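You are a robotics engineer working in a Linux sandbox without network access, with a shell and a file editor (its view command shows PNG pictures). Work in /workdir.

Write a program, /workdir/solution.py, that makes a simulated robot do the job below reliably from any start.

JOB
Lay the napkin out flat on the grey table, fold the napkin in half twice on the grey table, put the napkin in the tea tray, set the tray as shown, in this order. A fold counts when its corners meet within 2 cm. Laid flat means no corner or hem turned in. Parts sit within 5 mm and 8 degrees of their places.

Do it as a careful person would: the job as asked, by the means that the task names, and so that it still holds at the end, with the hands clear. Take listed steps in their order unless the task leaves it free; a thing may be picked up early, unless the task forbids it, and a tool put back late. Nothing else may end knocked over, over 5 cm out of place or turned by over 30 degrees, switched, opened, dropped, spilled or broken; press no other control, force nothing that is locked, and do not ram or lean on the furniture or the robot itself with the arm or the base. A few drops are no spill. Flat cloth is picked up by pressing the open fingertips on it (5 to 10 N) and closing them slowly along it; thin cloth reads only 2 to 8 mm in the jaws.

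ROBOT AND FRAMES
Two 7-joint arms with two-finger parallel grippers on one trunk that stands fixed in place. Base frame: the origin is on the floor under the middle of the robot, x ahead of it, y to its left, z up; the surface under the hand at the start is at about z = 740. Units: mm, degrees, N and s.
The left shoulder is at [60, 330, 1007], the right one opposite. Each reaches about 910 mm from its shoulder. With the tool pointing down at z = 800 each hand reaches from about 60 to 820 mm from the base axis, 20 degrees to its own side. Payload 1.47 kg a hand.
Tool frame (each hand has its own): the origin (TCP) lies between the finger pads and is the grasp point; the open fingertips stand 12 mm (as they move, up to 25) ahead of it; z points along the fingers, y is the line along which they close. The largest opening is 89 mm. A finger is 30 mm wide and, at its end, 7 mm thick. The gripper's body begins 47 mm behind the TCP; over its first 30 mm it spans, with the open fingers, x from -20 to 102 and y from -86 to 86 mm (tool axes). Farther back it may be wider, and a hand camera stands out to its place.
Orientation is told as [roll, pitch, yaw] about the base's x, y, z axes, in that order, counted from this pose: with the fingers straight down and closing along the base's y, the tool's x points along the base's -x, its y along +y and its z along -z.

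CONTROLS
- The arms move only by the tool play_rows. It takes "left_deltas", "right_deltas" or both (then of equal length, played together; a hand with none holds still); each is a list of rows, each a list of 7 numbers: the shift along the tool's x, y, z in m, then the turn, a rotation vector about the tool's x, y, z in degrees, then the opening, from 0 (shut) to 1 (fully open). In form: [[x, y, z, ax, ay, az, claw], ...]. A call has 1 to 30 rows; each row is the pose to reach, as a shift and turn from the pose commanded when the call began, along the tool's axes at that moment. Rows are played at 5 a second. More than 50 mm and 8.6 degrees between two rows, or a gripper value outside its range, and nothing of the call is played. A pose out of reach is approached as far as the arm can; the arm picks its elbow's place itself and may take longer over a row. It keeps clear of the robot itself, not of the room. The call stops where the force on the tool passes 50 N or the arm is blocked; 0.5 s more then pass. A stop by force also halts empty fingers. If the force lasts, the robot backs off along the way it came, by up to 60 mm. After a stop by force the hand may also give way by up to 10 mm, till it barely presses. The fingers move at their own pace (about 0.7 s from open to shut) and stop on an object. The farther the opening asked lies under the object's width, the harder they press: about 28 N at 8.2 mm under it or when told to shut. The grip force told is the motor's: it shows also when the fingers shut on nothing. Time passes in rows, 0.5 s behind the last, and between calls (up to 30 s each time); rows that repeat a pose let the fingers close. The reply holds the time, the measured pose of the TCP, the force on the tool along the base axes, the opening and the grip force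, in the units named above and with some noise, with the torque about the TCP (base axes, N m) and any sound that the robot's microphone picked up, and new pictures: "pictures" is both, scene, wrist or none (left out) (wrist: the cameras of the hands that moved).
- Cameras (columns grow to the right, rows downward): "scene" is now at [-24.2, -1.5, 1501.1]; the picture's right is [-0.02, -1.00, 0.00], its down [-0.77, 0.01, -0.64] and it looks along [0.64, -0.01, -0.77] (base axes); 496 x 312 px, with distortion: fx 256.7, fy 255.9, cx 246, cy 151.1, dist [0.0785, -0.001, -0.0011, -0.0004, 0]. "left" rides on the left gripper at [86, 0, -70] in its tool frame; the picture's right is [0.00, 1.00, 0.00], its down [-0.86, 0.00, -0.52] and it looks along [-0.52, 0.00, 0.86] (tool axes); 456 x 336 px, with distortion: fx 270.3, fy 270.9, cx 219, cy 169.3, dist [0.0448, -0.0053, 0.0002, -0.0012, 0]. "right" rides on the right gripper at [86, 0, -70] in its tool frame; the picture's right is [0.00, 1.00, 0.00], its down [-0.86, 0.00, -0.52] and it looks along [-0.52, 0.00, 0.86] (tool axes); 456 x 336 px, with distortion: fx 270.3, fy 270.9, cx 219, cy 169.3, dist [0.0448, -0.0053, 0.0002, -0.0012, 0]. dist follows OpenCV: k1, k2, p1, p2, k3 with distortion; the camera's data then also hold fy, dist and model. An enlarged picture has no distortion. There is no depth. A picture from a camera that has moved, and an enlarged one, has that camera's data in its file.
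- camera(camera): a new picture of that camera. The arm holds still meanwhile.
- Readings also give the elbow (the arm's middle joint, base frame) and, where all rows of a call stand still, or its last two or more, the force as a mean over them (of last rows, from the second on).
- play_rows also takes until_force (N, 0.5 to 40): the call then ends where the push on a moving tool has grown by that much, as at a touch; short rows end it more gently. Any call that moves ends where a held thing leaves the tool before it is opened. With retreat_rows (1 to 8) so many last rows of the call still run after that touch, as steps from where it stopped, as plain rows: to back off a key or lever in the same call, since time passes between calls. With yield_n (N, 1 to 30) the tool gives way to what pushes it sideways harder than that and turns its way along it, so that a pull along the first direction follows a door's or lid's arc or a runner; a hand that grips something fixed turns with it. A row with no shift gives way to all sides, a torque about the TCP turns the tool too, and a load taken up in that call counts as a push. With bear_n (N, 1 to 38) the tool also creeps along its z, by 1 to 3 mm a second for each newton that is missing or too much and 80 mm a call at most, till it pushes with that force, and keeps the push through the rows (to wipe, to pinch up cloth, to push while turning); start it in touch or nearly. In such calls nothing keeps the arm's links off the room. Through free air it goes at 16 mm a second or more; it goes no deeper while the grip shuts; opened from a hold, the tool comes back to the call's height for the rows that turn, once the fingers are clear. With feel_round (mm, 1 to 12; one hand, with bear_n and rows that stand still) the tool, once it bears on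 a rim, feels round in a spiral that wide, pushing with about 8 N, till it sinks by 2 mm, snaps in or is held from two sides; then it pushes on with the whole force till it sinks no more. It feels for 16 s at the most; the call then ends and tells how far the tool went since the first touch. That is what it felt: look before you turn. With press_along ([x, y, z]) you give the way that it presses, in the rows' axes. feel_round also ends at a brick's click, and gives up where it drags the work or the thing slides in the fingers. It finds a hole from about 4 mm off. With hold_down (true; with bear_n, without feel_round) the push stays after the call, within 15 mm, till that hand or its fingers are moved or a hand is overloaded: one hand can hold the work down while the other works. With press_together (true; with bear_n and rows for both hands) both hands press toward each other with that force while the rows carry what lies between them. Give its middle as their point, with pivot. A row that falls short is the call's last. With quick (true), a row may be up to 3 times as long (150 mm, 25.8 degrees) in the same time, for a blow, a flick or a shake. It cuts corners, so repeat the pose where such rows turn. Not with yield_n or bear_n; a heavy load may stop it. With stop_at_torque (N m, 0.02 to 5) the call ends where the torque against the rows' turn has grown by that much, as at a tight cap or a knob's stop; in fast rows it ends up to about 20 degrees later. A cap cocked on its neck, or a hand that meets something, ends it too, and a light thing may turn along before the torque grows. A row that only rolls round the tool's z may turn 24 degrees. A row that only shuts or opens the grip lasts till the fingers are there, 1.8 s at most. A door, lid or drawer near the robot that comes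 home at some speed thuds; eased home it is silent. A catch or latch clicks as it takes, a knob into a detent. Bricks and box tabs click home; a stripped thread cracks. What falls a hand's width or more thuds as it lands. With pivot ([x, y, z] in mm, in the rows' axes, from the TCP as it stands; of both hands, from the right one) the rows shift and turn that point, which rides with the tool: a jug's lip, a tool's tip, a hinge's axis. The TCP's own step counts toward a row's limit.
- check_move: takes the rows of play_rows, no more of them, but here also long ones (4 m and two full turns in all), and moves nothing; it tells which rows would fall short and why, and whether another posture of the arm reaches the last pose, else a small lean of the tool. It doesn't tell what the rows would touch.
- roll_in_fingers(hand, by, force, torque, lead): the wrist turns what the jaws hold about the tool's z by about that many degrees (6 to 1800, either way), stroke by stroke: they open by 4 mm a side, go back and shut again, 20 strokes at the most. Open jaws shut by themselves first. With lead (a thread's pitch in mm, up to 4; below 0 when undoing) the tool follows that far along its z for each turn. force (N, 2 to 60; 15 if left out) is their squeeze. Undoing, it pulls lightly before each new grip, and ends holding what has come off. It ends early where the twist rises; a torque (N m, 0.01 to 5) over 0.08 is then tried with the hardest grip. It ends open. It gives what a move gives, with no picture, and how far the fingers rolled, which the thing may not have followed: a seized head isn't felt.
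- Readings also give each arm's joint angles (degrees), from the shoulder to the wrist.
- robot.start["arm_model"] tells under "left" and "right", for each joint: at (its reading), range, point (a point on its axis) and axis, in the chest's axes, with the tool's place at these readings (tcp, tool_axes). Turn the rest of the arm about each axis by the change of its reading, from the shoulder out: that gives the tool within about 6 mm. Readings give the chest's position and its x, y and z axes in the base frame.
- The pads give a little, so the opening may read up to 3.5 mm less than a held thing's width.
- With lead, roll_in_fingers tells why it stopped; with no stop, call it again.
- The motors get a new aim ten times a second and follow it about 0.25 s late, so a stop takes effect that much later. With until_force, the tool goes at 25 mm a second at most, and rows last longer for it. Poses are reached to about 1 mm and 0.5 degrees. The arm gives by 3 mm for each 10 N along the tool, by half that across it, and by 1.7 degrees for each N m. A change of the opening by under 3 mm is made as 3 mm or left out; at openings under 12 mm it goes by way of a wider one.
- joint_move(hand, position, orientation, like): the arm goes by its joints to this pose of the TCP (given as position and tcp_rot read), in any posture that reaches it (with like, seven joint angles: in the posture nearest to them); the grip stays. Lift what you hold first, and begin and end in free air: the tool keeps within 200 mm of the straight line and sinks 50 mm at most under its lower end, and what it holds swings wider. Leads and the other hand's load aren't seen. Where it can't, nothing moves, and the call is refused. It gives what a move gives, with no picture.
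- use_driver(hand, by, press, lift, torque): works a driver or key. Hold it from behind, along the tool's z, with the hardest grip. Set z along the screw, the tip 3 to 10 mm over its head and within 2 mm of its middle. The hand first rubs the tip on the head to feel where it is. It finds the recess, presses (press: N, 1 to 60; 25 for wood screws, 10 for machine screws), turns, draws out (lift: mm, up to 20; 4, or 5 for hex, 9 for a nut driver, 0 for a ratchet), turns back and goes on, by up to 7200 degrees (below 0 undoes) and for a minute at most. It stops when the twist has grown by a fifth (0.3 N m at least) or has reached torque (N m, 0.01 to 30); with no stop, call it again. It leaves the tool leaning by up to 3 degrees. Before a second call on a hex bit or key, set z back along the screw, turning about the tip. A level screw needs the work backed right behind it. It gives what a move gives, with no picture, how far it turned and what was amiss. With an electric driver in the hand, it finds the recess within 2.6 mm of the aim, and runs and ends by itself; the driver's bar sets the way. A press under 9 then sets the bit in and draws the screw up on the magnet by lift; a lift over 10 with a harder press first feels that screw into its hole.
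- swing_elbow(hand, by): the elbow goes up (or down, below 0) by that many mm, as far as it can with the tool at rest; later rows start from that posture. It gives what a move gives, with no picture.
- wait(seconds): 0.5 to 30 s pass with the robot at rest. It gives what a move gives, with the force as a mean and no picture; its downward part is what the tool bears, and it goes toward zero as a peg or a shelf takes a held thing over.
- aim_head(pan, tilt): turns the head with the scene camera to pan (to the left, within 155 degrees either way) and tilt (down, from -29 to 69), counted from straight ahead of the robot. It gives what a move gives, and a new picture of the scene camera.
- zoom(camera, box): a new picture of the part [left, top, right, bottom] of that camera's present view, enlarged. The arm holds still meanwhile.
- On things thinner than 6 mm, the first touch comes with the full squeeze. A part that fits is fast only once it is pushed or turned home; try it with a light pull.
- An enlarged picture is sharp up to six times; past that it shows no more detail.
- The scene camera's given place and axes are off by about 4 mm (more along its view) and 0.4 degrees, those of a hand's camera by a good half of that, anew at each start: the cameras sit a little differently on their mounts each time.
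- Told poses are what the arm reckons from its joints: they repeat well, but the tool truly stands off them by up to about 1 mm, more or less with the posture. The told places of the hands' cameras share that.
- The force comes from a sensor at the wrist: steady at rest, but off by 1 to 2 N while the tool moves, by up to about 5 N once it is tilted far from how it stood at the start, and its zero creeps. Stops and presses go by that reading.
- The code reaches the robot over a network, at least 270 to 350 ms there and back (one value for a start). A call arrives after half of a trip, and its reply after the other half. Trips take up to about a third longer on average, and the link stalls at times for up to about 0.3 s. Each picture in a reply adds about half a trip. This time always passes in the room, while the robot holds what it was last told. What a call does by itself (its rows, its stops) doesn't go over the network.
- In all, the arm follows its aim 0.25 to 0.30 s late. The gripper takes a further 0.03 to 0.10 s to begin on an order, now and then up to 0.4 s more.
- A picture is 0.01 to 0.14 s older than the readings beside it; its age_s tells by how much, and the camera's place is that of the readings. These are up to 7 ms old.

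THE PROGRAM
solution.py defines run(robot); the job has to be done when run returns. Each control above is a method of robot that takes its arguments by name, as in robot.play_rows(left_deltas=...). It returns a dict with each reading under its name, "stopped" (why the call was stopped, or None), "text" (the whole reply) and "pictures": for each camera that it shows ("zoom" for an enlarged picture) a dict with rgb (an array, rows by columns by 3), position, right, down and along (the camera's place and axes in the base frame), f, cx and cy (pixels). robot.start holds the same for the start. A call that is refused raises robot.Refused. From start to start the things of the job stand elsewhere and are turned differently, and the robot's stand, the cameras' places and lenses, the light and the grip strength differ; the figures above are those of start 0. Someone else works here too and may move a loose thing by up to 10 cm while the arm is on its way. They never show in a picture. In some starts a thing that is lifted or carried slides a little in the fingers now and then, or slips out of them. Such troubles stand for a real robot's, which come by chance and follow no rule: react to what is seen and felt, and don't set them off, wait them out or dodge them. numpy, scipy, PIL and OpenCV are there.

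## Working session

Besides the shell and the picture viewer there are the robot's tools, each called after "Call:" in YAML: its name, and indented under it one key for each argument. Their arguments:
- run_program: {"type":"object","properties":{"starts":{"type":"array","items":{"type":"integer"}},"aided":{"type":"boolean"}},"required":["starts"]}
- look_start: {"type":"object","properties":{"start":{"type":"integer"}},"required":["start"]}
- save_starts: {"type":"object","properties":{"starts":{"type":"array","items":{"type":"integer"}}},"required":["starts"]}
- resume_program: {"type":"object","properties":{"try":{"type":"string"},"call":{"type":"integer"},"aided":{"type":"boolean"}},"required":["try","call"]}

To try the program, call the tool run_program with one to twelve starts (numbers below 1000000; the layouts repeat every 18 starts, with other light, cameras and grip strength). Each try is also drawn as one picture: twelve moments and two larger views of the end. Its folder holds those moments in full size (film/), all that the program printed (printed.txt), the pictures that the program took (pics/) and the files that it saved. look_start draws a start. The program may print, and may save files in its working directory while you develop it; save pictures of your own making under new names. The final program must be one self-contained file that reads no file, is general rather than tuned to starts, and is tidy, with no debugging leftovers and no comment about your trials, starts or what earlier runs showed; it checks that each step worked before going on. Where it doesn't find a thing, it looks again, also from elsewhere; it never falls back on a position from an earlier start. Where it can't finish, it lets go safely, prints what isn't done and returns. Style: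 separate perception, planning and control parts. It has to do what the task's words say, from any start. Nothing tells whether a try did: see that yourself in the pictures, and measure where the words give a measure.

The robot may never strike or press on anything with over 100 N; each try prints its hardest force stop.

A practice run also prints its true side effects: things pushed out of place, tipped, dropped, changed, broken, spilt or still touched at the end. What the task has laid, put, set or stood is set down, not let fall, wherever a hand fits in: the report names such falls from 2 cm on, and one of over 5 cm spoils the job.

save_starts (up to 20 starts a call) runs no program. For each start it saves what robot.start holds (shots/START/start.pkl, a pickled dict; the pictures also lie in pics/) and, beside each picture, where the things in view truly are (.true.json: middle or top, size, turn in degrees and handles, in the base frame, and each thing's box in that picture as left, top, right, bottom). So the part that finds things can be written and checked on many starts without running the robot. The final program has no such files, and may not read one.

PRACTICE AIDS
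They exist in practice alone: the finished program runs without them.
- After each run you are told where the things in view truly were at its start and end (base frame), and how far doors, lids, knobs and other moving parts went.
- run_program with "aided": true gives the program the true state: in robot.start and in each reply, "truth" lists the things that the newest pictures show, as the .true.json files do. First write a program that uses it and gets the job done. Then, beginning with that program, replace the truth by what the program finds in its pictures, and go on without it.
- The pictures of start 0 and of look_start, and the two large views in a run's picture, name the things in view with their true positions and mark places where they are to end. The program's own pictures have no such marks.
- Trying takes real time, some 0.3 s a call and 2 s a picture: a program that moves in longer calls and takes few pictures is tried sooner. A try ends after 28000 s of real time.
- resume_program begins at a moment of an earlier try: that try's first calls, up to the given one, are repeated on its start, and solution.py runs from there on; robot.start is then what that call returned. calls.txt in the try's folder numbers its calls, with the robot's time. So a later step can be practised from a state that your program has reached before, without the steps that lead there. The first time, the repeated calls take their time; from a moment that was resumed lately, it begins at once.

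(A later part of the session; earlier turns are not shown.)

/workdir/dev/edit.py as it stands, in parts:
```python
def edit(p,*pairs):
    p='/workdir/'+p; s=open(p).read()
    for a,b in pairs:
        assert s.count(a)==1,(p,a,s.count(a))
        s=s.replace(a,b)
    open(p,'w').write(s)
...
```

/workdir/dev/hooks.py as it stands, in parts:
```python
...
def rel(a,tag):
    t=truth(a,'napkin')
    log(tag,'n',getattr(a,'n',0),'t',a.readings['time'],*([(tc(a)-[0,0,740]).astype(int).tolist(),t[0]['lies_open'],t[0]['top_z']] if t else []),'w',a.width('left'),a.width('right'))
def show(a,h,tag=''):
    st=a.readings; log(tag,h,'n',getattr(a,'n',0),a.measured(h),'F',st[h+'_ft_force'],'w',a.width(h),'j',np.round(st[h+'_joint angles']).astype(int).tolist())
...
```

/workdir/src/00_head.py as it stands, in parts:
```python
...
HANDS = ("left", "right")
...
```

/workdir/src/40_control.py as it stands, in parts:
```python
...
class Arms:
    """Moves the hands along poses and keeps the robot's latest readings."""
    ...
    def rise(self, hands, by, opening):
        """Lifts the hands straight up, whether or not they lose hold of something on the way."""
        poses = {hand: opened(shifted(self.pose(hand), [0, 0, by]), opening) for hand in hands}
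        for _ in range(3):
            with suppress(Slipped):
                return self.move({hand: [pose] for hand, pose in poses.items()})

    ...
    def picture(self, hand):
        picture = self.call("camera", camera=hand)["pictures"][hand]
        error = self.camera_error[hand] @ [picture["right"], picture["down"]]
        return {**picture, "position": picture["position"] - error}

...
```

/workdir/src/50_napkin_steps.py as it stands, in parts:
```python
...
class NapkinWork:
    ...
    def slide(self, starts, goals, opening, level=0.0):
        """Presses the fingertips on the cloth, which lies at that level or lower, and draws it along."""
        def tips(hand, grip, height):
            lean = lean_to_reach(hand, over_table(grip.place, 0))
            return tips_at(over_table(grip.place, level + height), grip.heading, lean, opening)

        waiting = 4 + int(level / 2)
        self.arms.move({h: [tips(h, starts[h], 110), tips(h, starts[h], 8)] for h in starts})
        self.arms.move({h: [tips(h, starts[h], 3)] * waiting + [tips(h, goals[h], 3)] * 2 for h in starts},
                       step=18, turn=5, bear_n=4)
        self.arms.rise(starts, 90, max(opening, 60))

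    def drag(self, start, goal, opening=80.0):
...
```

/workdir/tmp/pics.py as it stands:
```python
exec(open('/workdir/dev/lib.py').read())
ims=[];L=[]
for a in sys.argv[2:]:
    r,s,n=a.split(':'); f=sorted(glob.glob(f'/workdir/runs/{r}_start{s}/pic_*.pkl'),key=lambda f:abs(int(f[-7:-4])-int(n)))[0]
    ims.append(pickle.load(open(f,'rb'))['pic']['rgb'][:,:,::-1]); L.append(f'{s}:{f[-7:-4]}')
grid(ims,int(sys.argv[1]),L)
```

```bash
cd /workdir && cat src/40_control.py src/60_job.py
```

```text
# ----------------------------------------------------------------------------
# Control
# ----------------------------------------------------------------------------

PARKED = {hand: tcp_at([400, 420 * side, 1030], 0, opening=FULL_OPEN) for hand, side in SIDE.items()}


class Arms:
    """Moves the hands along poses and keeps the robot's latest readings."""

    def __init__(self, robot):
        self.robot = robot
        self.readings = dict(robot.start)
        self.camera_error = {hand: np.zeros(2) for hand in HANDS}  # along the picture's right and down
        self.opening = {hand: self.width(hand) for hand in HANDS}       # as last asked for

    def call(self, control, **arguments):
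        try:
            reply = getattr(self.robot, control)(**arguments)
        except self.robot.Refused as refusal:
            raise Failed(f"the robot refused a move: {refusal}") from None
        self.readings.update(reply)
        return reply

    def width(self, hand):
        return self.readings[hand + "_gripper_width"]

    def holds(self, hand):
        return self.width(hand) > self.opening[hand] + 0.7 and self.readings[hand + "_grip_force"] > 2

    def force(self, hand):
        return np.array(self.readings[hand + "_ft_force"])

    def measured(self, hand):
        """Where the hand stands, its opening being the one last asked for."""
        axes = Rotation.from_euler("xyz", self.readings[hand + "_tcp_rot"], degrees=True).as_matrix()
        heading, lean = heading_and_lean(axes @ np.diag([-1.0, 1.0, -1.0]))
        position = np.array(self.readings[hand + "_position"], float)
        return tcp_at(position, wrap(heading, azimuth(position - SHOULDER[hand])), lean, self.opening[hand])

    def pose(self, hand):
        """Where the hand was told to stand: it gives way to the force on it."""
        pose, force = self.measured(hand), self.force(hand)
        if np.linalg.norm(force) < 2.5:
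            return pose
        axes = axes_of(pose)
        return shifted(pose, -axes @ (axes.T @ force * [0.15, 0.15, 0.3]))

    def move(self, ways, step=45.0, turn=8.0, **options):
        """Takes each named hand through its list of poses, the hands in step with each other."""
        now = {hand: self.pose(hand) for hand in ways}
        rows = {hand: [] for hand in ways}
        for goals in zip(*ways.values()):
            goals = {hand: np.array(goal, float) for hand, goal in zip(ways, goals)}
            count = 1
            for hand, goal in goals.items():
                goal[3] = wrap(goal[3], azimuth(goal[:3] - SHOULDER[hand]))
                change = goal - now[hand]
                count = max(count, np.linalg.norm(change[:3]) / step, np.linalg.norm(change[3:6]) / turn)
            for hand, goal in goals.items():
                rows[hand] += list(np.linspace(now[hand], goal, int(np.ceil(count)) + 1)[1:])
            now = goals
        return self.play(rows, **options)

    def go(self, hand, *poses, **options):
        return self.move({hand: poses}, **options)

    def play(self, rows, **options):
        count = len(next(iter(rows.values())))
        base = {hand: self.pose(hand) for hand in HANDS}
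        if min(gap_between(*(rows[h][k] if h in rows else base[h] for h in HANDS)) for k in range(count)) < 0:
            raise Failed("the hands would meet")
        for first in range(0, count, 30):
            deltas = {}
            for hand in rows:
                part = rows[hand][first:first + 30]
                deltas[hand + "_deltas"] = [self.row(base[hand], pose) for pose in part]
                base[hand], self.opening[hand] = part[-1], part[-1][6]
            reply = self.call("play_rows", **deltas, **options)
            if reply["stopped"] and "left the tool" in reply["stopped"]:
                raise Slipped("what was held has slipped out")
            if reply["stopped"]:
                if "until_force" not in options:
                    raise Failed("a move was stopped: " + reply["stopped"])
                break
            if "out of reach" in reply["text"] and any(distance(self.pose(h)[:3], base[h][:3]) > 10 for h in rows):
                raise Failed("a place is out of reach")
        return reply

    @staticmethod
    def row(base, pose):
        back = axes_of(base).T
        turn = Rotation.from_matrix(back @ axes_of(pose)).as_rotvec(degrees=True)
        return np.r_[back @ (pose[:3] - base[:3]) / 1000, turn, np.clip(pose[6] / FULL_OPEN, 0, 1)].tolist()

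    def swing(self, hand, pose, posture=None):
        """Goes through free air to the pose: by the joints, to end in that posture or elbow up, or else straight."""
        out = azimuth(pose[:3] - SHOULDER[hand])
        side = SIDE[hand]
        angles = Rotation.from_matrix(axes_of(pose) @ np.diag([-1.0, 1.0, -1.0])).as_euler("xyz", degrees=True)
        try:
            self.call("joint_move", hand=hand, position=pose[:3].tolist(), orientation=angles.tolist(),
                      like=posture or [-side * out, 0, 0, 100, 0, 70, side * wrap(pose[3] - out)])
        except Failed:
            self.go(hand, pose)
        if abs(self.opening[hand] - pose[6]) > 1:
            self.go(hand, pose, pose, pose)

    def park(self, hand):
        if distance(self.pose(hand)[:3], PARKED[hand][:3]) > 20:
            self.go(hand, PARKED[hand])

    def rise(self, hands, by, opening):
        """Lifts the hands straight up, whether or not they lose hold of something on the way."""
        poses = {hand: opened(shifted(self.pose(hand), [0, 0, by]), opening) for hand in hands}
        for _ in range(3):
            with suppress(Slipped):
                return self.move({hand: [pose] for hand, pose in poses.items()})

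    def let_go(self, hand):
        """Lowers what the hand holds until it rests, opens the fingers and lifts them clear."""
        pose = self.pose(hand)
        if self.holds(hand):
            with suppress(Slipped):
                self.creep(hand, shifted(pose, [0, 0, TABLE + 20 - pose[2]]))
        pose = opened(self.measured(hand), min(self.width(hand) + 16, FULL_OPEN))
        self.go(hand, pose, pose, pose, shifted(pose, [0, 0, max(TABLE + 150 - pose[2], 0)]), step=25)

    def creep(self, hand, pose):
        """Goes slowly to the pose. Tells whether the tool met something on the way and stopped there."""
        return bool(self.go(hand, pose, step=3, until_force=3.0)["stopped"])

    def picture(self, hand):
        picture = self.call("camera", camera=hand)["pictures"][hand]
        error = self.camera_error[hand] @ [picture["right"], picture["down"]]
        return {**picture, "position": picture["position"] - error}

    def calibrate(self, hand, pictures, places):
        """Learns how the camera sits from where one thing is seen in two pictures with different headings."""
        first, second = (np.array([picture["right"][:2], picture["down"][:2]]) for picture in pictures)
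        error = np.linalg.solve((first - second).T, places[0] - places[1])
        if np.linalg.norm(error) > 9:
            raise Failed("a thing has moved between two pictures")
        self.camera_error[hand] += error


# ----------------------------------------------------------------------------
# The job
# ----------------------------------------------------------------------------

def insist(step, recover, tries):
    """Does a step, and after a failure recovers and tries it again."""
    for left in reversed(range(tries)):
        try:
            return step()
        except Failed as failure:
            recover()
            if not left:
                raise
            print(f"Trying again: {failure}.")


def run(robot):
    arms = Arms(robot)
    napkin = NapkinWork(arms)
    undone = "the napkin is not folded and stowed, and the tray is not set"
    try:
        napkin.find()
        tea = TrayWork(arms, napkin.room)
        insist(partial(napkin.fold_and_stow, tea), napkin.recover, 3)
        undone = "the tray is not fully set"
        free_hand = partial(arms.let_go, "right")
        insist(tea.calibrate, free_hand, 3)
        insist(tea.set_tray, free_hand, 9)
        undone = "the napkin no longer lies well in the tray"
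        insist(partial(napkin.settle, tea.tray), free_hand, 2)
        print("Done: the napkin lies folded in the tray, and the tray is set.")
    except Failed as failure:
        print(f"Not done: {undone}, because {failure}.")
    for hand in HANDS:
        with suppress(Failed):
            arms.swing(hand, PARKED[hand])
```

```bash
cd /workdir && cat dev/e_base.py dev/mk.sh dev/final.sh dev/edit.py dev/pics.py; ls dev; cat dev/e1.py | tail -30; sed -n 18,32p runs/100_start429/calls.txt | cut -c1-250
```

```text
def wrapm(cls,name,post):
    f=getattr(cls,name)
    def g(s,*a,**k):
        try: return f(s,*a,**k)
        finally: post(s)
    setattr(cls,name,g)
def flat(s): C=tc(s.arms); log('FLAT',s.arms.n,np.round(np.linalg.norm(C-np.roll(C,-1,0),axis=1)),C[:,2]-740)
wrapm(NapkinWork,'flatten',flat)
wrapm(NapkinWork,'fold_once',lambda s:gaps(s.arms,'1'))
wrapm(NapkinWork,'fold_again',lambda s:gaps(s.arms,'2'))
wrapm(NapkinWork,'carry_over',lambda s:log('HANG',(tc(s.arms)-s.arms.pose('right')[:3]+[0,0,25]).astype(int).tolist(),s.arms.width('right')))
def st(s):
    gaps(s.arms,'3'); import shutil; shutil.copy(sorted(__import__('glob').glob('pic_*.pkl'))[-1],f'look_{s.arms.n:03d}.pkl')
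wrapm(NapkinWork,'settle',st)
_init=Arms.__init__
def init(s,r):
    global ARMS; ARMS=s; _init(s,r)
Arms.__init__=init
_print=print
def print(*a,**k):
    if 'file' not in k: _print('PRINT',getattr(ARMS,'n',0),*a,file=LOG,flush=True)
    _print(*a,**k)
#!/bin/bash
cd /workdir; cat src/*.py dev/hooks.py dev/e1.py > solution.py; python3 -m py_compile solution.py; date
#!/bin/bash
cd /workdir; cat src/*.py | python3 -c "import sys; sys.stdout.write(sys.stdin.read().rstrip()+'\n')" > solution.py; python3 -m py_compile solution.py; wc -l solution.py; awk 'length>120{print NR": "$0}' solution.py; date
def edit(p,*pairs):
    p='/workdir/'+p; s=open(p).read()
    for a,b in pairs:
        assert s.count(a)==1,(p,a,s.count(a))
        s=s.replace(a,b)
    open(p,'w').write(s)
def swap(p,start,end,new):
    p='/workdir/'+p; s=open(p).read(); a=s.index(start); b=s.index(end,a+1) if end else len(s)
    open(p,'w').write(s[:a]+new+s[b:])
# pics.py RUN_startK first last [cols scale]: hand pictures
exec(open('/workdir/dev/lib.py').read())
d=sys.argv[1]; a,b=int(sys.argv[2]),int(sys.argv[3]); cols=int(sys.argv[4]) if len(sys.argv)>4 else 4; sc=float(sys.argv[5]) if len(sys.argv)>5 else 0.8
fs=[f for f in sorted(glob.glob(f'/workdir/runs/{d}/pics/*_[lr]*.png')) if a<=int(os.path.basename(f)[:3])<=b]
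grid([cv2.resize(cv2.imread(f),None,fx=sc,fy=sc,interpolation=cv2.INTER_AREA) for f in fs],cols,[os.path.basename(f)[:3] for f in fs])
at.py
base.py
carries.py
drops.sh
e030.py
e1.py
e_all.py
e_alldrop.py
e_base.py
e_drop.py
e_f1.py
e_fold2.py
e_full.py
e_nodrop.py
e_peek.py
e_pinch.py
e_seat.py
e_shake.py
e_t.py
e_tray.py
edit.py
ends.py
f2view.py
final.sh
heaps.py
hooks.py
ik.py
last.sh
lib.py
logs.sh
looks.py
m.sh
margins.py
mk.sh
mont.py
moved.py
napk.py
opens.sh
pics.py
r.sh
raw.py
resid.py
stripnum.py
stripview.py
sum.sh
trials.py
zooms.py
def wrapm(cls,name,post):
    f=getattr(cls,name)
    def g(s,*a,**k):
        try: return f(s,*a,**k)
        finally: post(s)
    setattr(cls,name,g)
def flat(s): C=tc(s.arms); log('FLAT',s.arms.n,np.round(np.linalg.norm(C-np.roll(C,-1,0),axis=1)),C[:,2]-740)
wrapm(NapkinWork,'flatten',flat)
wrapm(NapkinWork,'fold_once',lambda s:gaps(s.arms,'1'))
wrapm(NapkinWork,'fold_again',lambda s:gaps(s.arms,'2'))
wrapm(NapkinWork,'carry_over',lambda s:log('HANG',(tc(s.arms)-s.arms.pose('right')[:3]+[0,0,25]).astype(int).tolist(),s.arms.width('right')))
def st(s):
    gaps(s.arms,'3'); import shutil; shutil.copy(sorted(__import__('glob').glob('pic_*.pkl'))[-1],f'look_{s.arms.n:03d}.pkl')
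wrapm(NapkinWork,'settle',st)
_init=Arms.__init__
def init(s,r):
    global ARMS; ARMS=s; _init(s,r)
Arms.__init__=init
_print=print
def print(*a,**k):
    if 'file' not in k: _print('PRINT',getattr(ARMS,'n',0),*a,file=LOG,flush=True)
    _print(*a,**k)
@guarded
def run(robot):
    a=Arms(robot); log(robot.start['text'][:1500])
    a.picture('left'); a.picture('right'); a.call('camera',camera='scene'); rel(a,'now')
18 46.1 s play_rows
19 50.4 s play_rows
20 51.6 s play_rows
21 54.6 s joint_move
22 56.0 s play_rows
23 56.3 s camera
24 60.6 s play_rows
25 63.0 s play_rows
26 64.5 s play_rows
27 66.6 s play_rows
28 68.7 s play_rows
29 70.3 s joint_move
30 71.8 s play_rows
31 73.8 s play_rows
32 76.9 s joint_move
```

```bash
cd /workdir && cat src/00_head.py src/10_geometry.py src/22_napkin.py src/30_planning.py
```

```text
"""Lay a napkin flat, fold it twice, put it in the tea tray and set the tray.

Parts: geometry, perception, planning, control, and the steps of the job.
Lengths are in mm, angles in degrees, places in the robot's base frame.
"""
from collections import Counter, namedtuple
from contextlib import suppress
from functools import partial
from itertools import product

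import cv2
import numpy as np
from scipy import ndimage, optimize
from scipy.spatial.transform import Rotation

HANDS = ("left", "right")
SIDE = {"left": 1, "right": -1}
SHOULDER = {"left": np.array([60.0, 330.0, 1007.0]), "right": np.array([60.0, -330.0, 1007.0])}
LEFT_HAND_RANGE = (850.0, -77.0)            # the farthest ahead and to the right that it can press on the table
HAND_CAMERA = np.array([86.0, 0.0, -70.0])  # in the tool's frame
CAMERA_SLANT = 31.0                         # between the hand camera's view and the fingers
FINGER_DEPTH = 97.0                         # how far ahead of that camera the fingers are
FULL_OPEN = 88.8
TABLE = 740.0                               # height of the table's top
NAPKIN = 294.0                              # side of the napkin
STRIPE = 6.0                                # width of its white stripes, one of which lies along a hem
STRIPE_PITCH = NAPKIN / 10
CORNERS = np.array([(1, 1), (-1, 1), (-1, -1), (1, -1)])
TRAY_SIZE = (230.0, 320.0)
TRAY_FLOOR = 5.0                            # over the table
TRAY_RIM = 18.0
BED_SIZE = (218.0, 208.0)                   # of the tray's compartment for the napkin


class Failed(Exception):
    """A step of the job could not be done."""


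class Slipped(Failed):
    """What a hand held has left it."""


# ----------------------------------------------------------------------------
# Geometry
#
# A pose is an array [x, y, z, heading, lean_x, lean_y, opening]. The heading is the
# side on which the hand's camera sits, the lean is the way the fingers point away
# from straight down. Poses of this form can be blended linearly.
# ----------------------------------------------------------------------------

def unit(degrees):
    return np.array([np.cos(np.radians(degrees)), np.sin(np.radians(degrees))])


def azimuth(v):
    return float(np.degrees(np.arctan2(v[1], v[0])))


def wrap(degrees, around=0.0):
    return (degrees - around + 180.0) % 360.0 - 180.0 + around


def distance(a, b):
    return float(np.linalg.norm(np.asarray(a, float) - b))


def leaning(lean):
    return Rotation.from_rotvec([lean[1], -lean[0], 0.0], degrees=True)


def tool_axes(heading, lean):
    """The tool's x, y and z as the columns of a matrix."""
    turn = leaning(lean) * Rotation.from_euler("z", heading, degrees=True)
    return turn.as_matrix() @ np.diag([1.0, -1.0, -1.0])


def axes_of(pose):
    return tool_axes(pose[3], pose[4:6])


def heading_and_lean(axes):
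    along = axes[:, 2]
    lean = np.degrees(np.arctan2(np.hypot(*along[:2]), -along[2])) * unit(azimuth(along))
    return azimuth(leaning(lean).inv().apply(axes[:, 0])), lean


def finger_length(opening):
    """How far the fingertips stand ahead of the TCP: the fingers swing on links."""
    return np.sqrt(62.0 ** 2 - ((opening - 13.0) / 2) ** 2) - 36.8


def tcp_at(point, heading, lean=(0, 0), opening=0.0):
    return np.array([*point, heading, *lean, opening], float)


def pinch_at(point, heading, lean=(0, 0), opening=0.0):
    """The pose in which the fingertips, once shut, meet at the point."""
    return tcp_at(point - tool_axes(heading, lean)[:, 2] * finger_length(0.0), heading, lean, opening)


def tips_at(point, heading, lean=(0, 0), opening=0.0):
    """The pose with the fingertips on either side of the point, their lowest edge at its height."""
    axes = tool_axes(heading, lean)
    tcp = point - axes[:, 2] * finger_length(opening)
    tcp[2] += 13.0 * abs(axes[2, 0]) + (opening / 2 + 5.0) * abs(axes[2, 1])
    return tcp_at(tcp, heading, lean, opening)


def lower_finger_at(point, heading, lean, opening):
    """The pose of a leaning tool with the inner edge of its lower fingertip at the point."""
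    axes = tool_axes(heading, lean)
    upward = axes[:, 1] * np.sign(axes[2, 1])
    return tcp_at(point + upward * opening / 2 - axes[:, 2] * finger_length(opening), heading, lean, opening)


def camera_at(point, heading):
    """The pose in which the hand's camera is at the point and looks straight down."""
    lean = CAMERA_SLANT * unit(heading)
    return tcp_at(point - tool_axes(heading, lean) @ HAND_CAMERA, heading, lean, FULL_OPEN)


def over_table(xy, height):
    return np.array([xy[0], xy[1], TABLE + height])


def shifted(pose, by):
    return pose + np.r_[by, 0, 0, 0, 0]


def opened(pose, opening):
    return np.r_[pose[:6], opening]


def lean_to_reach(hand, point, spare=15.0):
    """The least lean, away from the shoulder, with which the fingertips reach the point."""
    out = point[:2] - SHOULDER[hand][:2]
    for degrees in range(61):
        cos, sin = unit(degrees)
        wrist = (np.hypot(*out) - 76 * cos - 272 * sin, point[2] + 272 * cos - 76 * sin - SHOULDER[hand][2])
        if np.hypot(*wrist) < 648.0 - spare:
            break
    return degrees * unit(azimuth(out))


def arm_span(hand, pose):
    """How far the wrist is from the shoulder: the arm works well between 250 and 620."""
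    along = axes_of(pose)[:, 2]
    wrist = pose[:3] - 247 * along - SHOULDER[hand]
    aside = np.linalg.norm(np.cross(wrist, along))
    return float(np.hypot(wrist @ along, aside - 76))


def hand_balls(pose):
    """Centres and radii of balls that wrap the fingers, the gripper, its camera and the wrist."""
    half = pose[6] / 2
    balls = [(92, 0, -78, 26), (62, 0, -110, 16), (-55, 0, -150, 25), (0, 0, -170, 48), (0, 0, -220, 52),
             (0, 0, -265, 55)]
    for side in (-1, 1):
        balls += [(0, side * (half + 4), 8, 18), (0, side * (half + 22), -40, 26), (0, side * 28, -80, 42),
                  (0, side * 28, -125, 42)]
    balls = np.array(balls, float)
    return pose[:3] + balls[:, :3] @ axes_of(pose).T, balls[:, 3]


def gap_between(pose, other):
    (centres, radii), (other_centres, other_radii) = hand_balls(pose), hand_balls(other)
    spans = np.linalg.norm(centres[:, None] - other_centres[None], axis=2)
    return float((spans - radii[:, None] - other_radii[None]).min())


# ----------------------------------------------------------------------------
# Perception: the napkin
# ----------------------------------------------------------------------------

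Room = namedtuple("Room", "near far right left")  # the free part of the table that the left hand can work on
FAR, LEFT, NEAR, RIGHT = range(4)                 # the sides of the napkin


def yellowness(colours):
    """High for the napkin's yellow, near zero for grey, white and wood in any light."""
    return colours[..., 2] - np.maximum(colours[..., 1], 0.12 - colours[..., 1])


class Cloth:
    """The napkin as it lies in a top view."""

    def __init__(self, view, mask, yellow):
        self.view, self.mask, self.yellow = view, mask, yellow
        self.area = mask.sum() * view.scale ** 2
        self.centre = view.places(mask).mean(0)
        self.whole = not (grown(mask, 3) & ~view.seen).any()
        contour = max(cv2.findContours(mask.astype(np.uint8), cv2.RETR_EXTERNAL, cv2.CHAIN_APPROX_NONE)[0], key=len)
        points = view.place(contour[:, 0])
        if cv2.contourArea(contour, oriented=True) < 0:
            points = points[::-1]
        run = np.r_[0, np.cumsum(np.linalg.norm(np.diff(points, axis=0), axis=1))]
        # The outline runs anticlockwise in steps of 2 mm.
        self.outline = np.stack([np.interp(np.arange(0, run[-1], 2.0), run, points[:, k]) for k in (0, 1)], 1)

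    def across_stripes(self, places, blur=8.0):
        """The direction across the stripes at each place."""
        inner = grown(self.mask, -4 / self.view.scale)
        slope_y, slope_x = np.gradient(cv2.GaussianBlur(self.yellow, (0, 0), 1.0 / self.view.scale))
        doubled = [cv2.GaussianBlur(part * inner, (0, 0), blur / self.view.scale)
                   for part in (slope_x ** 2 - slope_y ** 2, 2 * slope_x * slope_y)]
        angle = np.arctan2(self.view.at(doubled[1], places), self.view.at(doubled[0], places)) / 2
        return np.stack([np.cos(angle), np.sin(angle)], -1)

    def tangents(self, reach=5):
        chords = np.roll(self.outline, -reach, 0) - np.roll(self.outline, reach, 0)
        return chords / np.maximum(np.linalg.norm(chords, axis=1, keepdims=True), 1e-6)


def find_cloth(view):
    """The napkin in a top view, or None."""
    yellow = yellowness(view.tones)
    seeds = grown(grown((yellow > 0.22) & view.seen, -2 / view.scale), 8 / view.scale)
    pieces = blobs(seeds, 3000 / view.scale ** 2)
    if not pieces:
        return None
    around = grown(pieces[0], 30 / view.scale) & ~grown(pieces[0], 6 / view.scale) & view.seen
    ground, cloth = np.median(yellow[around]), np.percentile(yellow[pieces[0]], 65)
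    yellow = ((yellow - ground) / (cloth - ground)).astype(np.float32)
    mask = (yellow > 0.45) & grown(pieces[0], 12 / view.scale) & view.seen
    mask = grown(grown(mask, -1 / view.scale), 1 / view.scale)
    mask = grown(grown(mask, 7 / view.scale), -7 / view.scale)
    return Cloth(view, ndimage.binary_fill_holes(blobs(mask)[0]), yellow)


def longest_hem(cloth):
    """The longest stretch of the outline on which the stripes end, and its inward normals."""
    tangents = cloth.tangents()
    inward = tangents[:, ::-1] * [-1, 1]
    across = cloth.across_stripes(cloth.outline + 12 * inward)
    deep = cloth.view.at(cloth.mask.astype(float), cloth.outline + 40 * inward) > 0.5
    score = np.where((abs((across * tangents).sum(1)) > 0.7) & deep, 1.0, -1.5)
    best, total, first = (0.0, 0, 1), 0.0, 0
    for k, value in enumerate(np.tile(score, 2)):
        total, first = (total + value, first) if total > 0 else (value, k)
        if total > best[0] and k - first < len(score):
            best = (total, first, k + 1)
    stretch = np.arange(best[1], best[2]) % len(score)
    return cloth.outline[stretch], inward[stretch]


class Sheet:
    """The rectangle that fits the napkin's outline. Side k faces the direction angle + 90 k."""

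    def __init__(self, cloth):
        outline, tangents = cloth.outline, cloth.tangents(8)
        angles = np.arctan2(tangents[:, 1], tangents[:, 0])
        angle = np.angle(np.exp(4j * angles).sum()) / 4
        for _ in range(3):
            angle = np.angle(np.exp(4j * angles[np.cos(4 * (angles - angle)) > 0.85]).sum() + 1e-6) / 4
        self.angle = float(np.degrees(angle))
        self.normals = np.array([unit(self.angle + 90 * k) for k in range(4)])
        self.sides = np.zeros(4)
        for k, normal in enumerate(self.normals):
            out = outline @ normal
            on_side = (out > out.max() - 25) & (abs(tangents @ normal) < 0.25)
            self.sides[k] = np.median(out[on_side]) if on_side.any() else out.max()
        corner_gaps = np.linalg.norm(outline[None] - self.corners[:, None], axis=2).min(1)
        self.worst_gap = max(corner_gaps.max(), abs((outline @ self.normals.T - self.sides).max(1)).max())
        self.bluntness = [self.missing_tip(outline, k) for k in range(4)]
        self.add_white_hem(cloth)

    def missing_tip(self, outline, k):
        """By how much corner k falls short of the point where the two hems beside it would meet."""
        inside = (self.corners[k] - outline) @ self.normals[[k, (k + 1) % 4]].T
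        hems = [inside[(along > 32) & (along < 75) & (across < 28), i] for i, (across, along)
                in enumerate((inside.T, inside.T[::-1]))]
        return (inside.sum(1).min() - sum(np.median(hem) if len(hem) else 0 for hem in hems)) / np.sqrt(2)

    def add_white_hem(self, cloth):
        """The yellow outline leaves out a white hem: it lies along the stripes, on the paler side."""
        across = cloth.across_stripes(self.centre[None], 40.0)[0]
        first = int(abs(across @ self.normals[1]) > 0.7)
        paleness = cloth.view.tones[..., 0] + cloth.view.tones[..., 2]
        scores = []
        for k in (first, first + 2):
            hem = np.linspace(self.corners[k - 1], self.corners[k], 30)[3:-3]
            on, beyond = (cloth.view.at(paleness, hem + out * self.normals[k]) for out in (4, 11))
            scores.append(np.median(on - beyond))
        self.white_side = first + 2 * int(scores[1] > scores[0])
        self.sides[self.white_side] += STRIPE

    @property
    def corners(self):
        """Corner k lies between the sides k and k + 1."""
        feet = self.sides[:, None] * self.normals
        return feet + np.roll(feet, -1, 0)

    @property
    def centre(self):
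        return self.corners.mean(0)

    @property
    def size(self):
        return self.sides[:2] + self.sides[2:]


def stripe_edge(cloth, sheet, place, inward):
    """The point of a side hem, near the place, that lies a whole number of stripes from the white hem."""
    if sheet.white_side in (LEFT, RIGHT):
        return place
    runs, lanes = np.arange(-20.0, 20.1, 0.5), np.multiply.outer(np.arange(0.0, 24.0, 2.0), inward)
    ahead = -sheet.normals[sheet.white_side]
    yellow = cloth.view.at(cloth.yellow, place + lanes[:, None] + np.multiply.outer(runs + STRIPE / 2, ahead)).mean(0)
    yellow = ndimage.gaussian_filter1d(yellow, STRIPE, mode="nearest") + (abs(runs) > STRIPE_PITCH / 2)
    return place + runs[yellow.argmin()] * ahead


def centre_line(cloth, sheet):
    """Where the line along the middle of a strip meets its right hem, and that line's direction."""
    places = cloth.view.places(cloth.mask)
    runs = places @ sheet.normals[LEFT]
    right, left = (places[abs(runs - run) < 12].mean(0) for run in (25 - sheet.sides[RIGHT], sheet.sides[LEFT] - 40))
    along = unit(azimuth(left - right))
    return right - 25 * along, along


def find_room(cloth):
    """The free part of the table round the napkin, or None if an edge is not in the picture."""
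    view = cloth.view
    left = find_edge(view, cloth.centre, cloth.mask, "left")
    near = left and find_edge(view, cloth.centre, cloth.mask | (view.y > left(view.x)), "near")
    if near is None:
        return None
    near = near(cloth.centre[1] - 100)
    left = left(near + 110)
    table = (view.x > near + 10) & (view.x < near + 400) & (view.y < left - 10) & view.seen & ~grown(cloth.mask, 15)
    warmth = view.tones[..., 1] - np.median(view.tones[..., 1][table])
    things = grown(grown(table & (warmth > 0.1) & (view.y < cloth.centre[1] - 150), -4), 4)
    far, right = LEFT_HAND_RANGE
    return Room(near, min(near + 385, far), max(view.y[things].max(initial=-np.inf) + 30, right), left)


def centred(picture):
    """A hand's picture with its camera's place corrected: the shut fingers stand straight ahead of that place."""
    row, first = int(picture["cy"] + 0.25 * picture["f"]), int(picture["cx"]) - 60
    band = tones(picture["rgb"][row - 12:row + 13, first:first + 121])
    black = (band[..., 0] < np.percentile(band[..., 0], 80) - 0.6) & (yellowness(band) < 0.15)
    column = first + np.nonzero(black)[1].mean() if black.any() else picture["cx"]
    aside = FINGER_DEPTH * (column - picture["cx"]) / picture["f"]
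    return {**picture, "position": picture["position"] - aside * np.array(picture["right"])}


def overlength(picture, place, sheet, inward):
    """By how much the cloth trails farther on the far side of a pinched and lifted place than on its near side."""
    view = TopView(centred(picture), place, 200)
    runs, lanes = np.arange(130.0, 20.0, -1), np.multiply.outer(np.arange(-8.0, 12.0, 2.0), inward)
    bare = []
    for way in sheet.normals[[FAR, NEAR]]:
        yellow = view.at(yellowness(view.tones), place + lanes[:, None] + np.multiply.outer(runs, way))
        bare.append(np.median((yellow > np.mean(np.percentile(yellow, (10, 90)))).argmax(1)))
    return bare[1] - bare[0] + STRIPE * {FAR: 1, NEAR: -1}.get(sheet.white_side, 0)


# ----------------------------------------------------------------------------
# Planning: the napkin
# ----------------------------------------------------------------------------

Grip = namedtuple("Grip", "place heading")
HANG = 110.0  # how far the pack hangs under the fingertips that hold its spine


def hand_for(place):
    return "left" if place[1] > LEFT_HAND_RANGE[1] else "right"


def hem_middle(cloth):
    """A place just inside the middle of the longest free hem, heading into the cloth."""
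    hem, inward = longest_hem(cloth)
    middle = len(hem) // 2
    heading = azimuth(inward[max(middle - 10, 0):middle + 10].mean(0))
    return Grip(hem[middle] + 22 * unit(heading), wrap(heading, 90))


def within(room, place, margin):
    return np.clip(place, [room.near + margin, room.right + margin], [room.far - margin, room.left - margin])


def corner_towards(cloth, room, direction, inset=38.0):
    """A place to press on, just inside the cloth's farthest point in that direction."""
    tip = cloth.outline[np.argmax(cloth.outline @ unit(direction))]
    place = tip - inset * unit(azimuth(tip - cloth.centre))
    return np.array([max(place[0], room.near + 22), min(place[1], room.left - 22)])


def room_corner(room, direction):
    """How far a corner of the cloth may be drawn in that direction."""
    ahead, leftward = unit(direction) > 0
    return np.array([room.far - 65 if ahead else room.near + 70, room.left - 40 if leftward else room.right + 35])


def brushing(hand, sheet, corner):
    """The poses that skim the shut fingertips outward over a corner of the sheet."""
    tip, inward = sheet.corners[corner], -unit(sheet.angle + 45 + 90 * corner)
    lean = lean_to_reach(hand, over_table(tip, 60))
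    return [tips_at(over_table(tip + inset * inward, height), 0, lean)
            for inset, height in ((40, 70), (40, 12), (38, 4), (38, 4), (20, 4), (0, 4), (-6, 4), (-6, 60))]


def is_open(sheet, slack):
    """Whether the napkin shows its whole square, with no corner or hem turned in."""
    return sheet.worst_gap < 11 and max(sheet.bluntness) < 9 and sheet.size.min() > NAPKIN - slack


def is_nearly_open(sheet):
    return sheet.worst_gap < 45 and sheet.size.min() > NAPKIN - 30


def is_folded(sheet, folds):
    """Whether the napkin has the outline that so many true folds give."""
    return sheet.worst_gap < 26 and (abs(sheet.size - [NAPKIN / 2, NAPKIN / folds]) < 25).all()


def middle_line(cloth, sheet):
    """For each hand its end of the line that halves the sheet from left to right, its camera outside."""
    left, right = (stripe_edge(cloth, sheet, sheet.centre + (sheet.size[1] / 2 - 14) * outward, -outward)
                   for outward in sheet.normals[[LEFT, RIGHT]])
    return {"left": Grip(left, azimuth(left - right)), "right": Grip(right, azimuth(right - left))}


def ready_to_fold(sheet, room):
    """Whether the sheet lies wholly on the table, where both hands can take it."""
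    on_table = sheet.corners[:, 0].min() > room.near and sheet.corners[:, 1].max() < room.left
    reach = distance(sheet.corners[2:].mean(0), SHOULDER["right"][:2])
    return on_table and reach < 690 and abs(sheet.angle) < 20


def folding_place(room):
    """Where the flat sheet's middle is to lie: on a far table, close to the near edge."""
    return np.array([np.clip(620, room.near + 163, room.near + 175), room.right + NAPKIN / 2])


def tow(sheet, side, centre, inset=30.0):
    """Where to press inside that side, and where to draw that place to, to bring the sheet square to a new centre."""
    out, heading = sheet.size[side % 2] / 2 - inset, 90 * (side % 2)
    return (Grip(sheet.centre + out * sheet.normals[side], heading + sheet.angle),
            Grip(centre + out * unit(90 * side), heading))


def overhanging(sheet, room, side, by):
    """The sheet's centre when its near or its left side hangs so far over the table's edge."""
    (x, y), (depth, width) = folding_place(room), sheet.size
    return np.array([room.near - by + depth / 2, y] if side == NEAR else [x, room.left + by - width / 2])


def leaning_back(hand, point, heading, by):
    """The pinch whose fingers point back towards the robot by as near that angle as the arm's reach allows."""
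    poses = [pinch_at(point, heading, (change - by, 0)) for change in sorted(np.arange(-30, 60, 2.5), key=abs)]
    return min(poses, key=lambda pose: max(abs(arm_span(hand, pose) - 435) - 190, 0))


def carrying(point, heading, slant, tilt=0.0):
    """The pose that holds a hanging pack by its upper edge, which runs along the heading.

    The fingers come in at the slant within the pack's plane; the tilt turns that plane about the edge.
    """
    turn = Rotation.from_rotvec([*tilt * unit(heading), 0], degrees=True).as_matrix()
    return pinch_at(point, *heading_and_lean(turn @ tool_axes(heading, slant * unit(heading))))


def handing_over(place, slant):
    """The left hand's pose at the pack's closed corner, and the right hand's round the middle of its spine."""
    spine, inward = (np.r_[0, unit(slant + turn)] for turn in (-135, -45))
    corner = over_table(place, 220)
    return carrying(corner, 90, slant), carrying(corner + 60 * spine + 15 * inward, -90, -45 - slant)


def trailing(hand, place, room):
    """The poses that lift the napkin from a place, clear of everything, and trail it out on the free table."""
    points = [over_table(place, 390)] + [over_table(folding_place(room) + [0, run * SIDE[hand] - 25], height)
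                                         for run, height in ((-85, 390), (-65, 160), (85, 25))]
    return [pinch_at(point, 0, lean_to_reach(hand, point)) for point in points]


def way_into(tray):
    """The right hand's poses that draw a hanging pack over the tray's right rim, which combs its corners straight."""
    heading = (tray.row + 90) % 180 - 90
    path = ((0, 200, 0), (165, 175, 0), (165, HANG + 12, 0), (120, HANG - 2, 5), (75, HANG - 8, 15), (35, 85, 28),
            (-5, 55, 40), (-42, 26, 45))
    for slant in range(0, 31, 2):
        poses = [carrying(over_table(tray.bed + run * unit(heading - 90), height), heading, slant, -tilt)
                 for run, height, tilt in path]
        if max(arm_span("right", pose) for pose in poses) < 635:
            break
    return poses
```

```bash
cd /workdir && cat dev/hooks.py && cat dev/lib.py | head -40 && cat runs/100_start429/printed.txt && ls runs | tail -5
```

```text
# ---- development hooks ----
import pickle,time
np.set_printoptions(precision=1,suppress=True,linewidth=200)
LOG=open('log.txt','a')
def log(*a): print(*a,file=LOG,flush=True)
_i=Arms.__init__
def _ini(s,r):
    _i(s,r); s.opening={h:0.0 if s.readings[h+'_grip_force']>10 else s.width(h) for h in HANDS}
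Arms.__init__=_ini
_call=Arms.call
def call(s,c,**k):
    s.n=getattr(s,'n',0)+1
    r=_call(s,c,**k)
    if r.get('stopped') and 'as much as was asked' not in r['stopped']: log('STOPPED',s.n,r['stopped'])
    for l in r['text'].split('\n'):
        if 'reach' in l or 'sound' in l or 'heard' in l: log('NOTE',s.n,l[:170])
    return r
Arms.call=call
def truth(a,name): return [t for t in a.readings.get('truth',[]) if t['name']==name]
def tc(a):
    t=truth(a,'napkin'); return np.array(t[0]['own_corners']) if t else np.zeros((4,3))
def rel(a,tag):
    t=truth(a,'napkin')
    log(tag,'n',getattr(a,'n',0),'t',a.readings['time'],*([(tc(a)-[0,0,740]).astype(int).tolist(),t[0]['lies_open'],t[0]['top_z']] if t else []),'w',a.width('left'),a.width('right'))
def show(a,h,tag=''):
    st=a.readings; log(tag,h,'n',getattr(a,'n',0),a.measured(h),'F',st[h+'_ft_force'],'w',a.width(h),'j',np.round(st[h+'_joint angles']).astype(int).tolist())
_look=NapkinWork.look
def look(s,*a,**k):
    _look(s,*a,**k); rel(s.arms,'look'); S=s.sheet; c=s.cloth
    log('sheet',S.centre,S.size,round(S.angle,1),round(S.worst_gap,1),round(max(S.bluntness),1),c.whole,S.white_side)
    pickle.dump(dict(pic=c.view.picture,truth=s.arms.readings.get('truth')),open(f'look_{s.arms.n:03d}.pkl','wb'))
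NapkinWork.look=look
def after(cls,name):
    f=getattr(cls,name)
    def g(s,*a,**k):
        r=f(s,*a,**k); rel(s.arms,name+(' '+str(r) if isinstance(r,(bool,np.bool_)) else '')); return r
    setattr(cls,name,g)
def true_lane(a):
    ys=[t['centre'][1]+(175 if t['name'] in('cup board',) else 168 if t['name']=='tea tray' else 30) for t in a.readings['truth'] if 'centre' in t and t['name'] not in('napkin','tea tray leaflet')]
    return max(max(ys)+28+147,70)
def guarded(f):
    def run(robot):
        import traceback
        try: f(robot)
        except Exception: log(traceback.format_exc()[-600:]); print('EXC')
    return run
def start_no():
    import os
    return int(os.getcwd().split('start')[-1])
def gaps(a,tag=''):
    C=tc(a); D=np.linalg.norm(C[:,None]-C[None],axis=2)
    if D.max()<100: log('GAPS'+tag,round(D.max(),1),(C-C[C[:,2].argmin()]).astype(int).tolist()); return
    D[np.eye(4)>0]=999; o=np.argsort(-C[:,1]); lo=[i for i in (0,3)]
    log('GAPS'+tag,D.min(1)[[o[0],o[-1]]],[(C[i]-C[D[i].argmin()]).astype(int).tolist() for i in lo])
def true_room(a):
    T=truth(a,'grey table')[0]['top']; near=T[0]-339.5
    return Room(near,min(near+385,850),true_lane(a)-147,T[1]+600)
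def parts(a):
    T=a.readings.get('truth',[]); tr=[t for t in T if t['name']=='tea tray' and 'centre' in t]
    return [(t['name'].split()[-1][0],[int(v) for v in t['centre']],t['tilt']) for t in T if t['name'] in('red saucer','green tea beaker','copper tea caddy')]
def traced(cls,name,fmt=lambda r:''):
    f=getattr(cls,name)
    def g(s,*a,**k):
        r=f(s,*a,**k); log(name,'n',s.arms.n,'t',s.arms.readings['time'],*[x.name for x in a if isinstance(x,Kind)],fmt(r),'w',s.arms.width('right')); return r
    setattr(cls,name,g)
traced(TrayWork,'locate',lambda r:f'{r[0].centre} {r[0].tilt:.0f}')
traced(TrayWork,'pick',lambda r:round(r,1)); traced(TrayWork,'carry',str); traced(TrayWork,'stand_up'); traced(TrayWork,'nudge'); traced(TrayWork,'set_part'); traced(TrayWork,'survey',str)
_pic=Arms.picture
def pic(s,c):
    p=_pic(s,c); pickle.dump(dict(pic=p,truth=s.readings.get('truth')),open(f'pic_{s.n:03d}.pkl','wb')); return p
Arms.picture=pic
for m in ('scoop','lift_pack','hand_over','lay_in'): after(NapkinWork,m)
_ov=overlength
OV=[]
def overlength(p,place,sheet,inward):
    r=_ov(p,place,sheet,inward); OV.append(r); return r
_un=NapkinWork.unevenness
def true_asym(s,grips):
    C=tc(s.arms); out=[]
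    for h in HANDS:
        q=s.arms.measured(h)[:2]; c=C[np.argsort(np.linalg.norm(C[:,:2]-q,axis=1))[:2]]; d=(c[:,:2]-q)@s.sheet.normals[0]
        out.append(d.sum()+(np.sign(d)*(c[:,2]-741)*0.3).sum())
    return np.array(out)
def un(s,grips):
    OV.clear(); r=_un(s,grips); T=true_asym(s,grips)
    log('ASYM',s.arms.n,'true',T.round(),'seen',[o if o is None else round(o) for o in OV],'w',s.arms.width('left'),s.arms.width('right')); return r
NapkinWork.unevenness=un
def zoom(a,centre,half=130):
    p=a.scene; c=project(p,np.array(centre,float)); d=np.linalg.norm(np.array(centre)-p['position']); r=half*p['f']/d
    a.call('zoom',camera='scene',box=[int(max(c[0]-1.4*r,0)),int(max(c[1]-r,0)),int(min(c[0]+1.4*r,495)),int(min(c[1]+r,311))])
    log('zoom',a.n,(tc(a)-[0,0,740]).astype(int).tolist())
import glob,pickle,sys,os
exec(''.join(open(f).read() for f in sorted(glob.glob('/workdir/src/*.py'))))
np.set_printoptions(precision=1,suppress=True,linewidth=200)
def up(im): return np.ascontiguousarray(np.swapaxes(im,0,1)[::-1,::-1])
def dot(view,im,p,col=(0,0,255),r=3,th=1): cv2.circle(im,tuple(np.round(view.pixel(p[:2])).astype(int).tolist()),r,col,th)
def grid(ims,cols,labels=None,out='/workdir/tmp/a.png'):
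    H=max(i.shape[0] for i in ims); W=max(i.shape[1] for i in ims); ims=[np.pad(i,((0,H-i.shape[0]),(0,W-i.shape[1]),(0,0))) for i in ims]
    for i,l in zip(ims,labels or []): cv2.putText(i,l,(3,13),0,0.45,(0,0,0),3); cv2.putText(i,l,(3,13),0,0.45,(0,255,255),1)
    while len(ims)%cols: ims.append(ims[0]*0)
    cv2.imwrite(out,np.vstack([np.hstack(ims[i:i+cols]) for i in range(0,len(ims),cols)]))
def load_pic(f):
    import json
    j=json.load(open(f[:-4]+'.json')); p={k:(np.array(v) if isinstance(v,list) else v) for k,v in j.items()}; p['rgb']=np.ascontiguousarray(cv2.imread(f)[...,::-1]); return p
Trying again: a move was stopped: stopped in row 7 (left hand): the force on the tool passed its limit at 54 N (the readings are from after the stop); the commanded pose is now the measured one.
Trying again: the napkin does not lie in the tray.
Not done: the napkin is not folded and stowed, and the tray is not set, because the napkin does not lie in the tray.
100_start429
100_start430
100_start431
101_start429
102_start429
```

```bash
cd /workdir && cat > dev/e_s1.py <<'EOF'
@guarded
def run(robot):
    a=Arms(robot); a.opening={h:20.0 for h in HANDS}
    for h in HANDS: show(a,h,'start')
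    a.picture('left'); a.picture('right'); rel(a,'pressed')
    for by in (10,20,30):
        a.rise(HANDS,by,20)
        for h in HANDS: show(a,h,'rise')
        a.picture('left'); a.picture('right'); rel(a,'risen')
EOF
cat dev/e_base.py dev/e_s1.py > dev/e1.py; bash dev/mk.sh
```

```text
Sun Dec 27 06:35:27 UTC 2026
```

Call:
resume_program:
  try: "100_start429"
  call: 25
  aided: true

```text
start 429: the program ran to its end; ended at 70 s after 11 calls; force stops 0; side effects: none; picture: runs/103_start429/film.png
truly, at the start (base frame, mm): napkin middle [566.0, 354.0, 758.0], its own corners [[534.0, 374.0, 741.0], [585.0, 439.0, 748.0], [691.0, 336.0, 741.0], [519.0, 277.0, 741.0]], 33% lying open; grey table top [650.0, -85.0, 740.0], turned 90.0 degrees; tea tray top [598.0, -349.0, 745.0], turned -88.0 degrees; tea tray middle [596.0, -299.0, 749.0], turned -88.0 degrees; red saucer middle [406.0, -66.0, 752.0], turned 90.0 degrees; green tea beaker middle [408.0, -279.0, 774.0], turned -156.0 degrees; red saucer middle [396.0, -193.0, 756.0], turned -91.0 degrees; green tea beaker middle [416.0, -488.0, 765.0], turned 171.0 degrees; copper tea caddy middle [408.0, -416.0, 779.0], turned 85.0 degrees; cup board middle [395.0, -257.0, 744.0], turned -91.0 degrees
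truly, at the end (base frame, mm): napkin middle [470.0, 179.0, 742.0], its own corners [[365.0, 184.0, 742.0], [562.0, 369.0, 741.0], [631.0, 90.0, 741.0], [376.0, 4.0, 751.0]], 81% lying open; tea tray top [598.0, -349.0, 745.0], turned -88.0 degrees; tea tray middle [596.0, -299.0, 749.0], turned -88.0 degrees; red saucer middle [406.0, -66.0, 752.0], turned 90.0 degrees; green tea beaker middle [408.0, -279.0, 774.0], turned -156.0 degrees; red saucer middle [396.0, -193.0, 756.0], turned -91.0 degrees; green tea beaker middle [416.0, -488.0, 765.0], turned 171.0 degrees; copper tea caddy middle [408.0, -416.0, 779.0], turned 85.0 degrees; cup board middle [395.0, -257.0, 744.0], turned -91.0 degrees
```

```bash
cd /workdir && cat runs/103_start429/log.txt; python3 dev/pics.py 103_start429 0 99 4 0.8
```

```text
start left n 0 [553.5 335.9 766.5  89.8   0.1  -0.   20. ] F [-2.4, -3.2, 4.6] w 20.1 j [16, 24, -17, 123, 12, 34, 80]
start right n 0 [376.6  36.  766.2  89.9   0.2   0.3  20. ] F [0.7, 1.7, 3.5] w 20.1 j [26, 24, 23, 125, -17, 33, -29]
pressed n 2 t 63.0 [[361, 177, 1], [565, 368, 11], [625, 81, 1], [375, 0, 3]] 0.8 771.0 w 20.1 20.1
rise left n 3 [552.6 338.9 774.8  90.    0.1   0.2  20. ] F [-0.1, -0.4, 0.0] w 20.1 j [17, 23, -18, 123, 12, 35, 81]
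rise right n 3 [376.   34.9 773.5  89.9   0.1   0.1  20. ] F [-0.2, 0.3, 0.2] w 20.1 j [25, 23, 24, 126, -16, 34, -29]
risen n 5 t 65.0 [[365, 184, 2], [562, 369, 1], [631, 90, 1], [376, 4, 11]] 0.81 771.0 w 20.1 20.1
rise left n 6 [552.7 338.8 794.9  90.    0.2   0.2  20. ] F [-0.3, 0.0, 0.3] w 20.1 j [17, 20, -19, 123, 10, 38, 82]
rise right n 6 [375.2  34.6 793.1  89.9   0.1   0.2  20. ] F [-0.2, -0.3, -0.1] w 20.1 j [24, 20, 25, 126, -14, 37, -31]
risen n 8 t 67.0 [[365, 184, 2], [562, 369, 1], [631, 90, 1], [376, 4, 11]] 0.81 771.0 w 20.1 20.1
rise left n 9 [552.9 338.3 824.2  90.    0.1   0.2  20. ] F [-0.1, -0.7, 0.2] w 20.1 j [18, 17, -20, 122, 8, 42, 83]
rise right n 9 [375.7  35.  823.7  89.9   0.2   0.2  20. ] F [0.0, 0.3, 0.1] w 20.1 j [23, 16, 27, 125, -11, 41, -33]
risen n 11 t 68.9 [[365, 184, 2], [562, 369, 1], [631, 90, 1], [376, 4, 11]] 0.81 771.0 w 20.1 20.1
```

View /workdir/tmp/a.png

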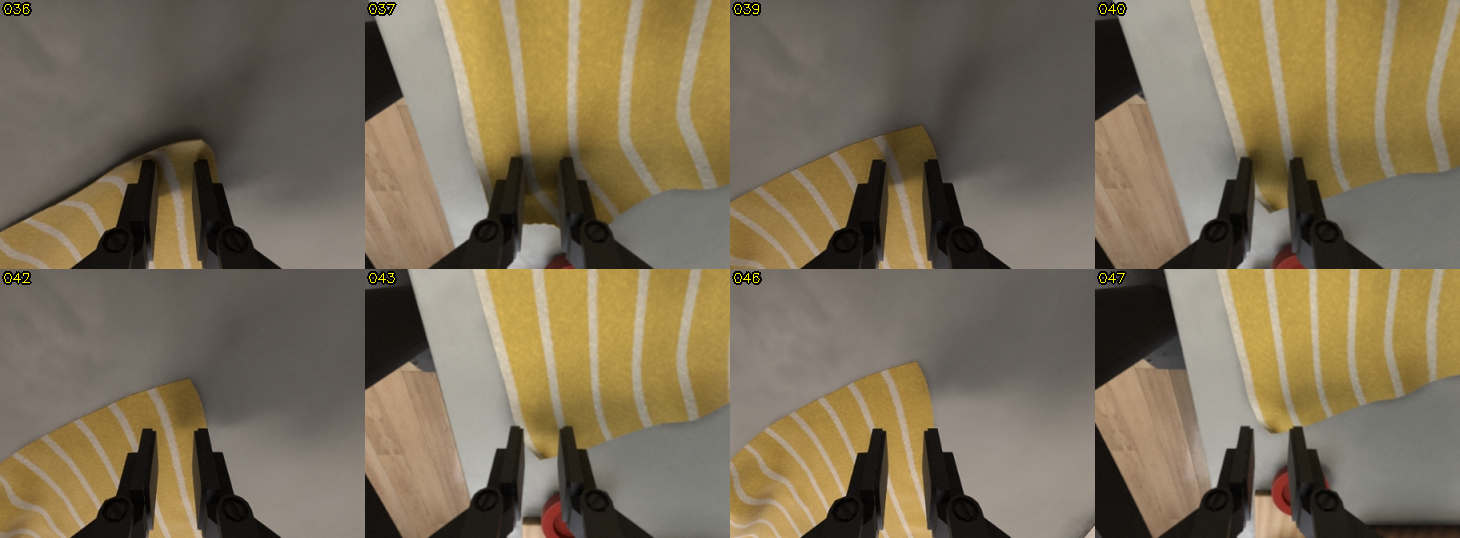

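```bash
cd /workdir && python3 - <<'EOF'
exec(open('dev/edit.py').read())
edit('src/50_napkin_steps.py',("""        self.arms.rise(starts, 90, max(opening, 60))
""","""        self.arms.rise(starts, 15, opening)  # fingers that open while they still bear on the cloth can hook it
        self.arms.rise(starts, 75, max(opening, 60))
"""))
EOF
cat > dev/e_s1.py <<'EOF'
@guarded
def run(robot):
    a=Arms(robot); a.opening={h:20.0 for h in HANDS}
    a.rise(HANDS,15,20); a.rise(HANDS,75,60)
    for h in HANDS: show(a,h,'rise')
    a.picture('left'); a.picture('right'); rel(a,'risen')
EOF
cat dev/e_base.py dev/e_s1.py > dev/e1.py; bash dev/mk.sh
```

```text
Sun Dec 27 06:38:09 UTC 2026
```

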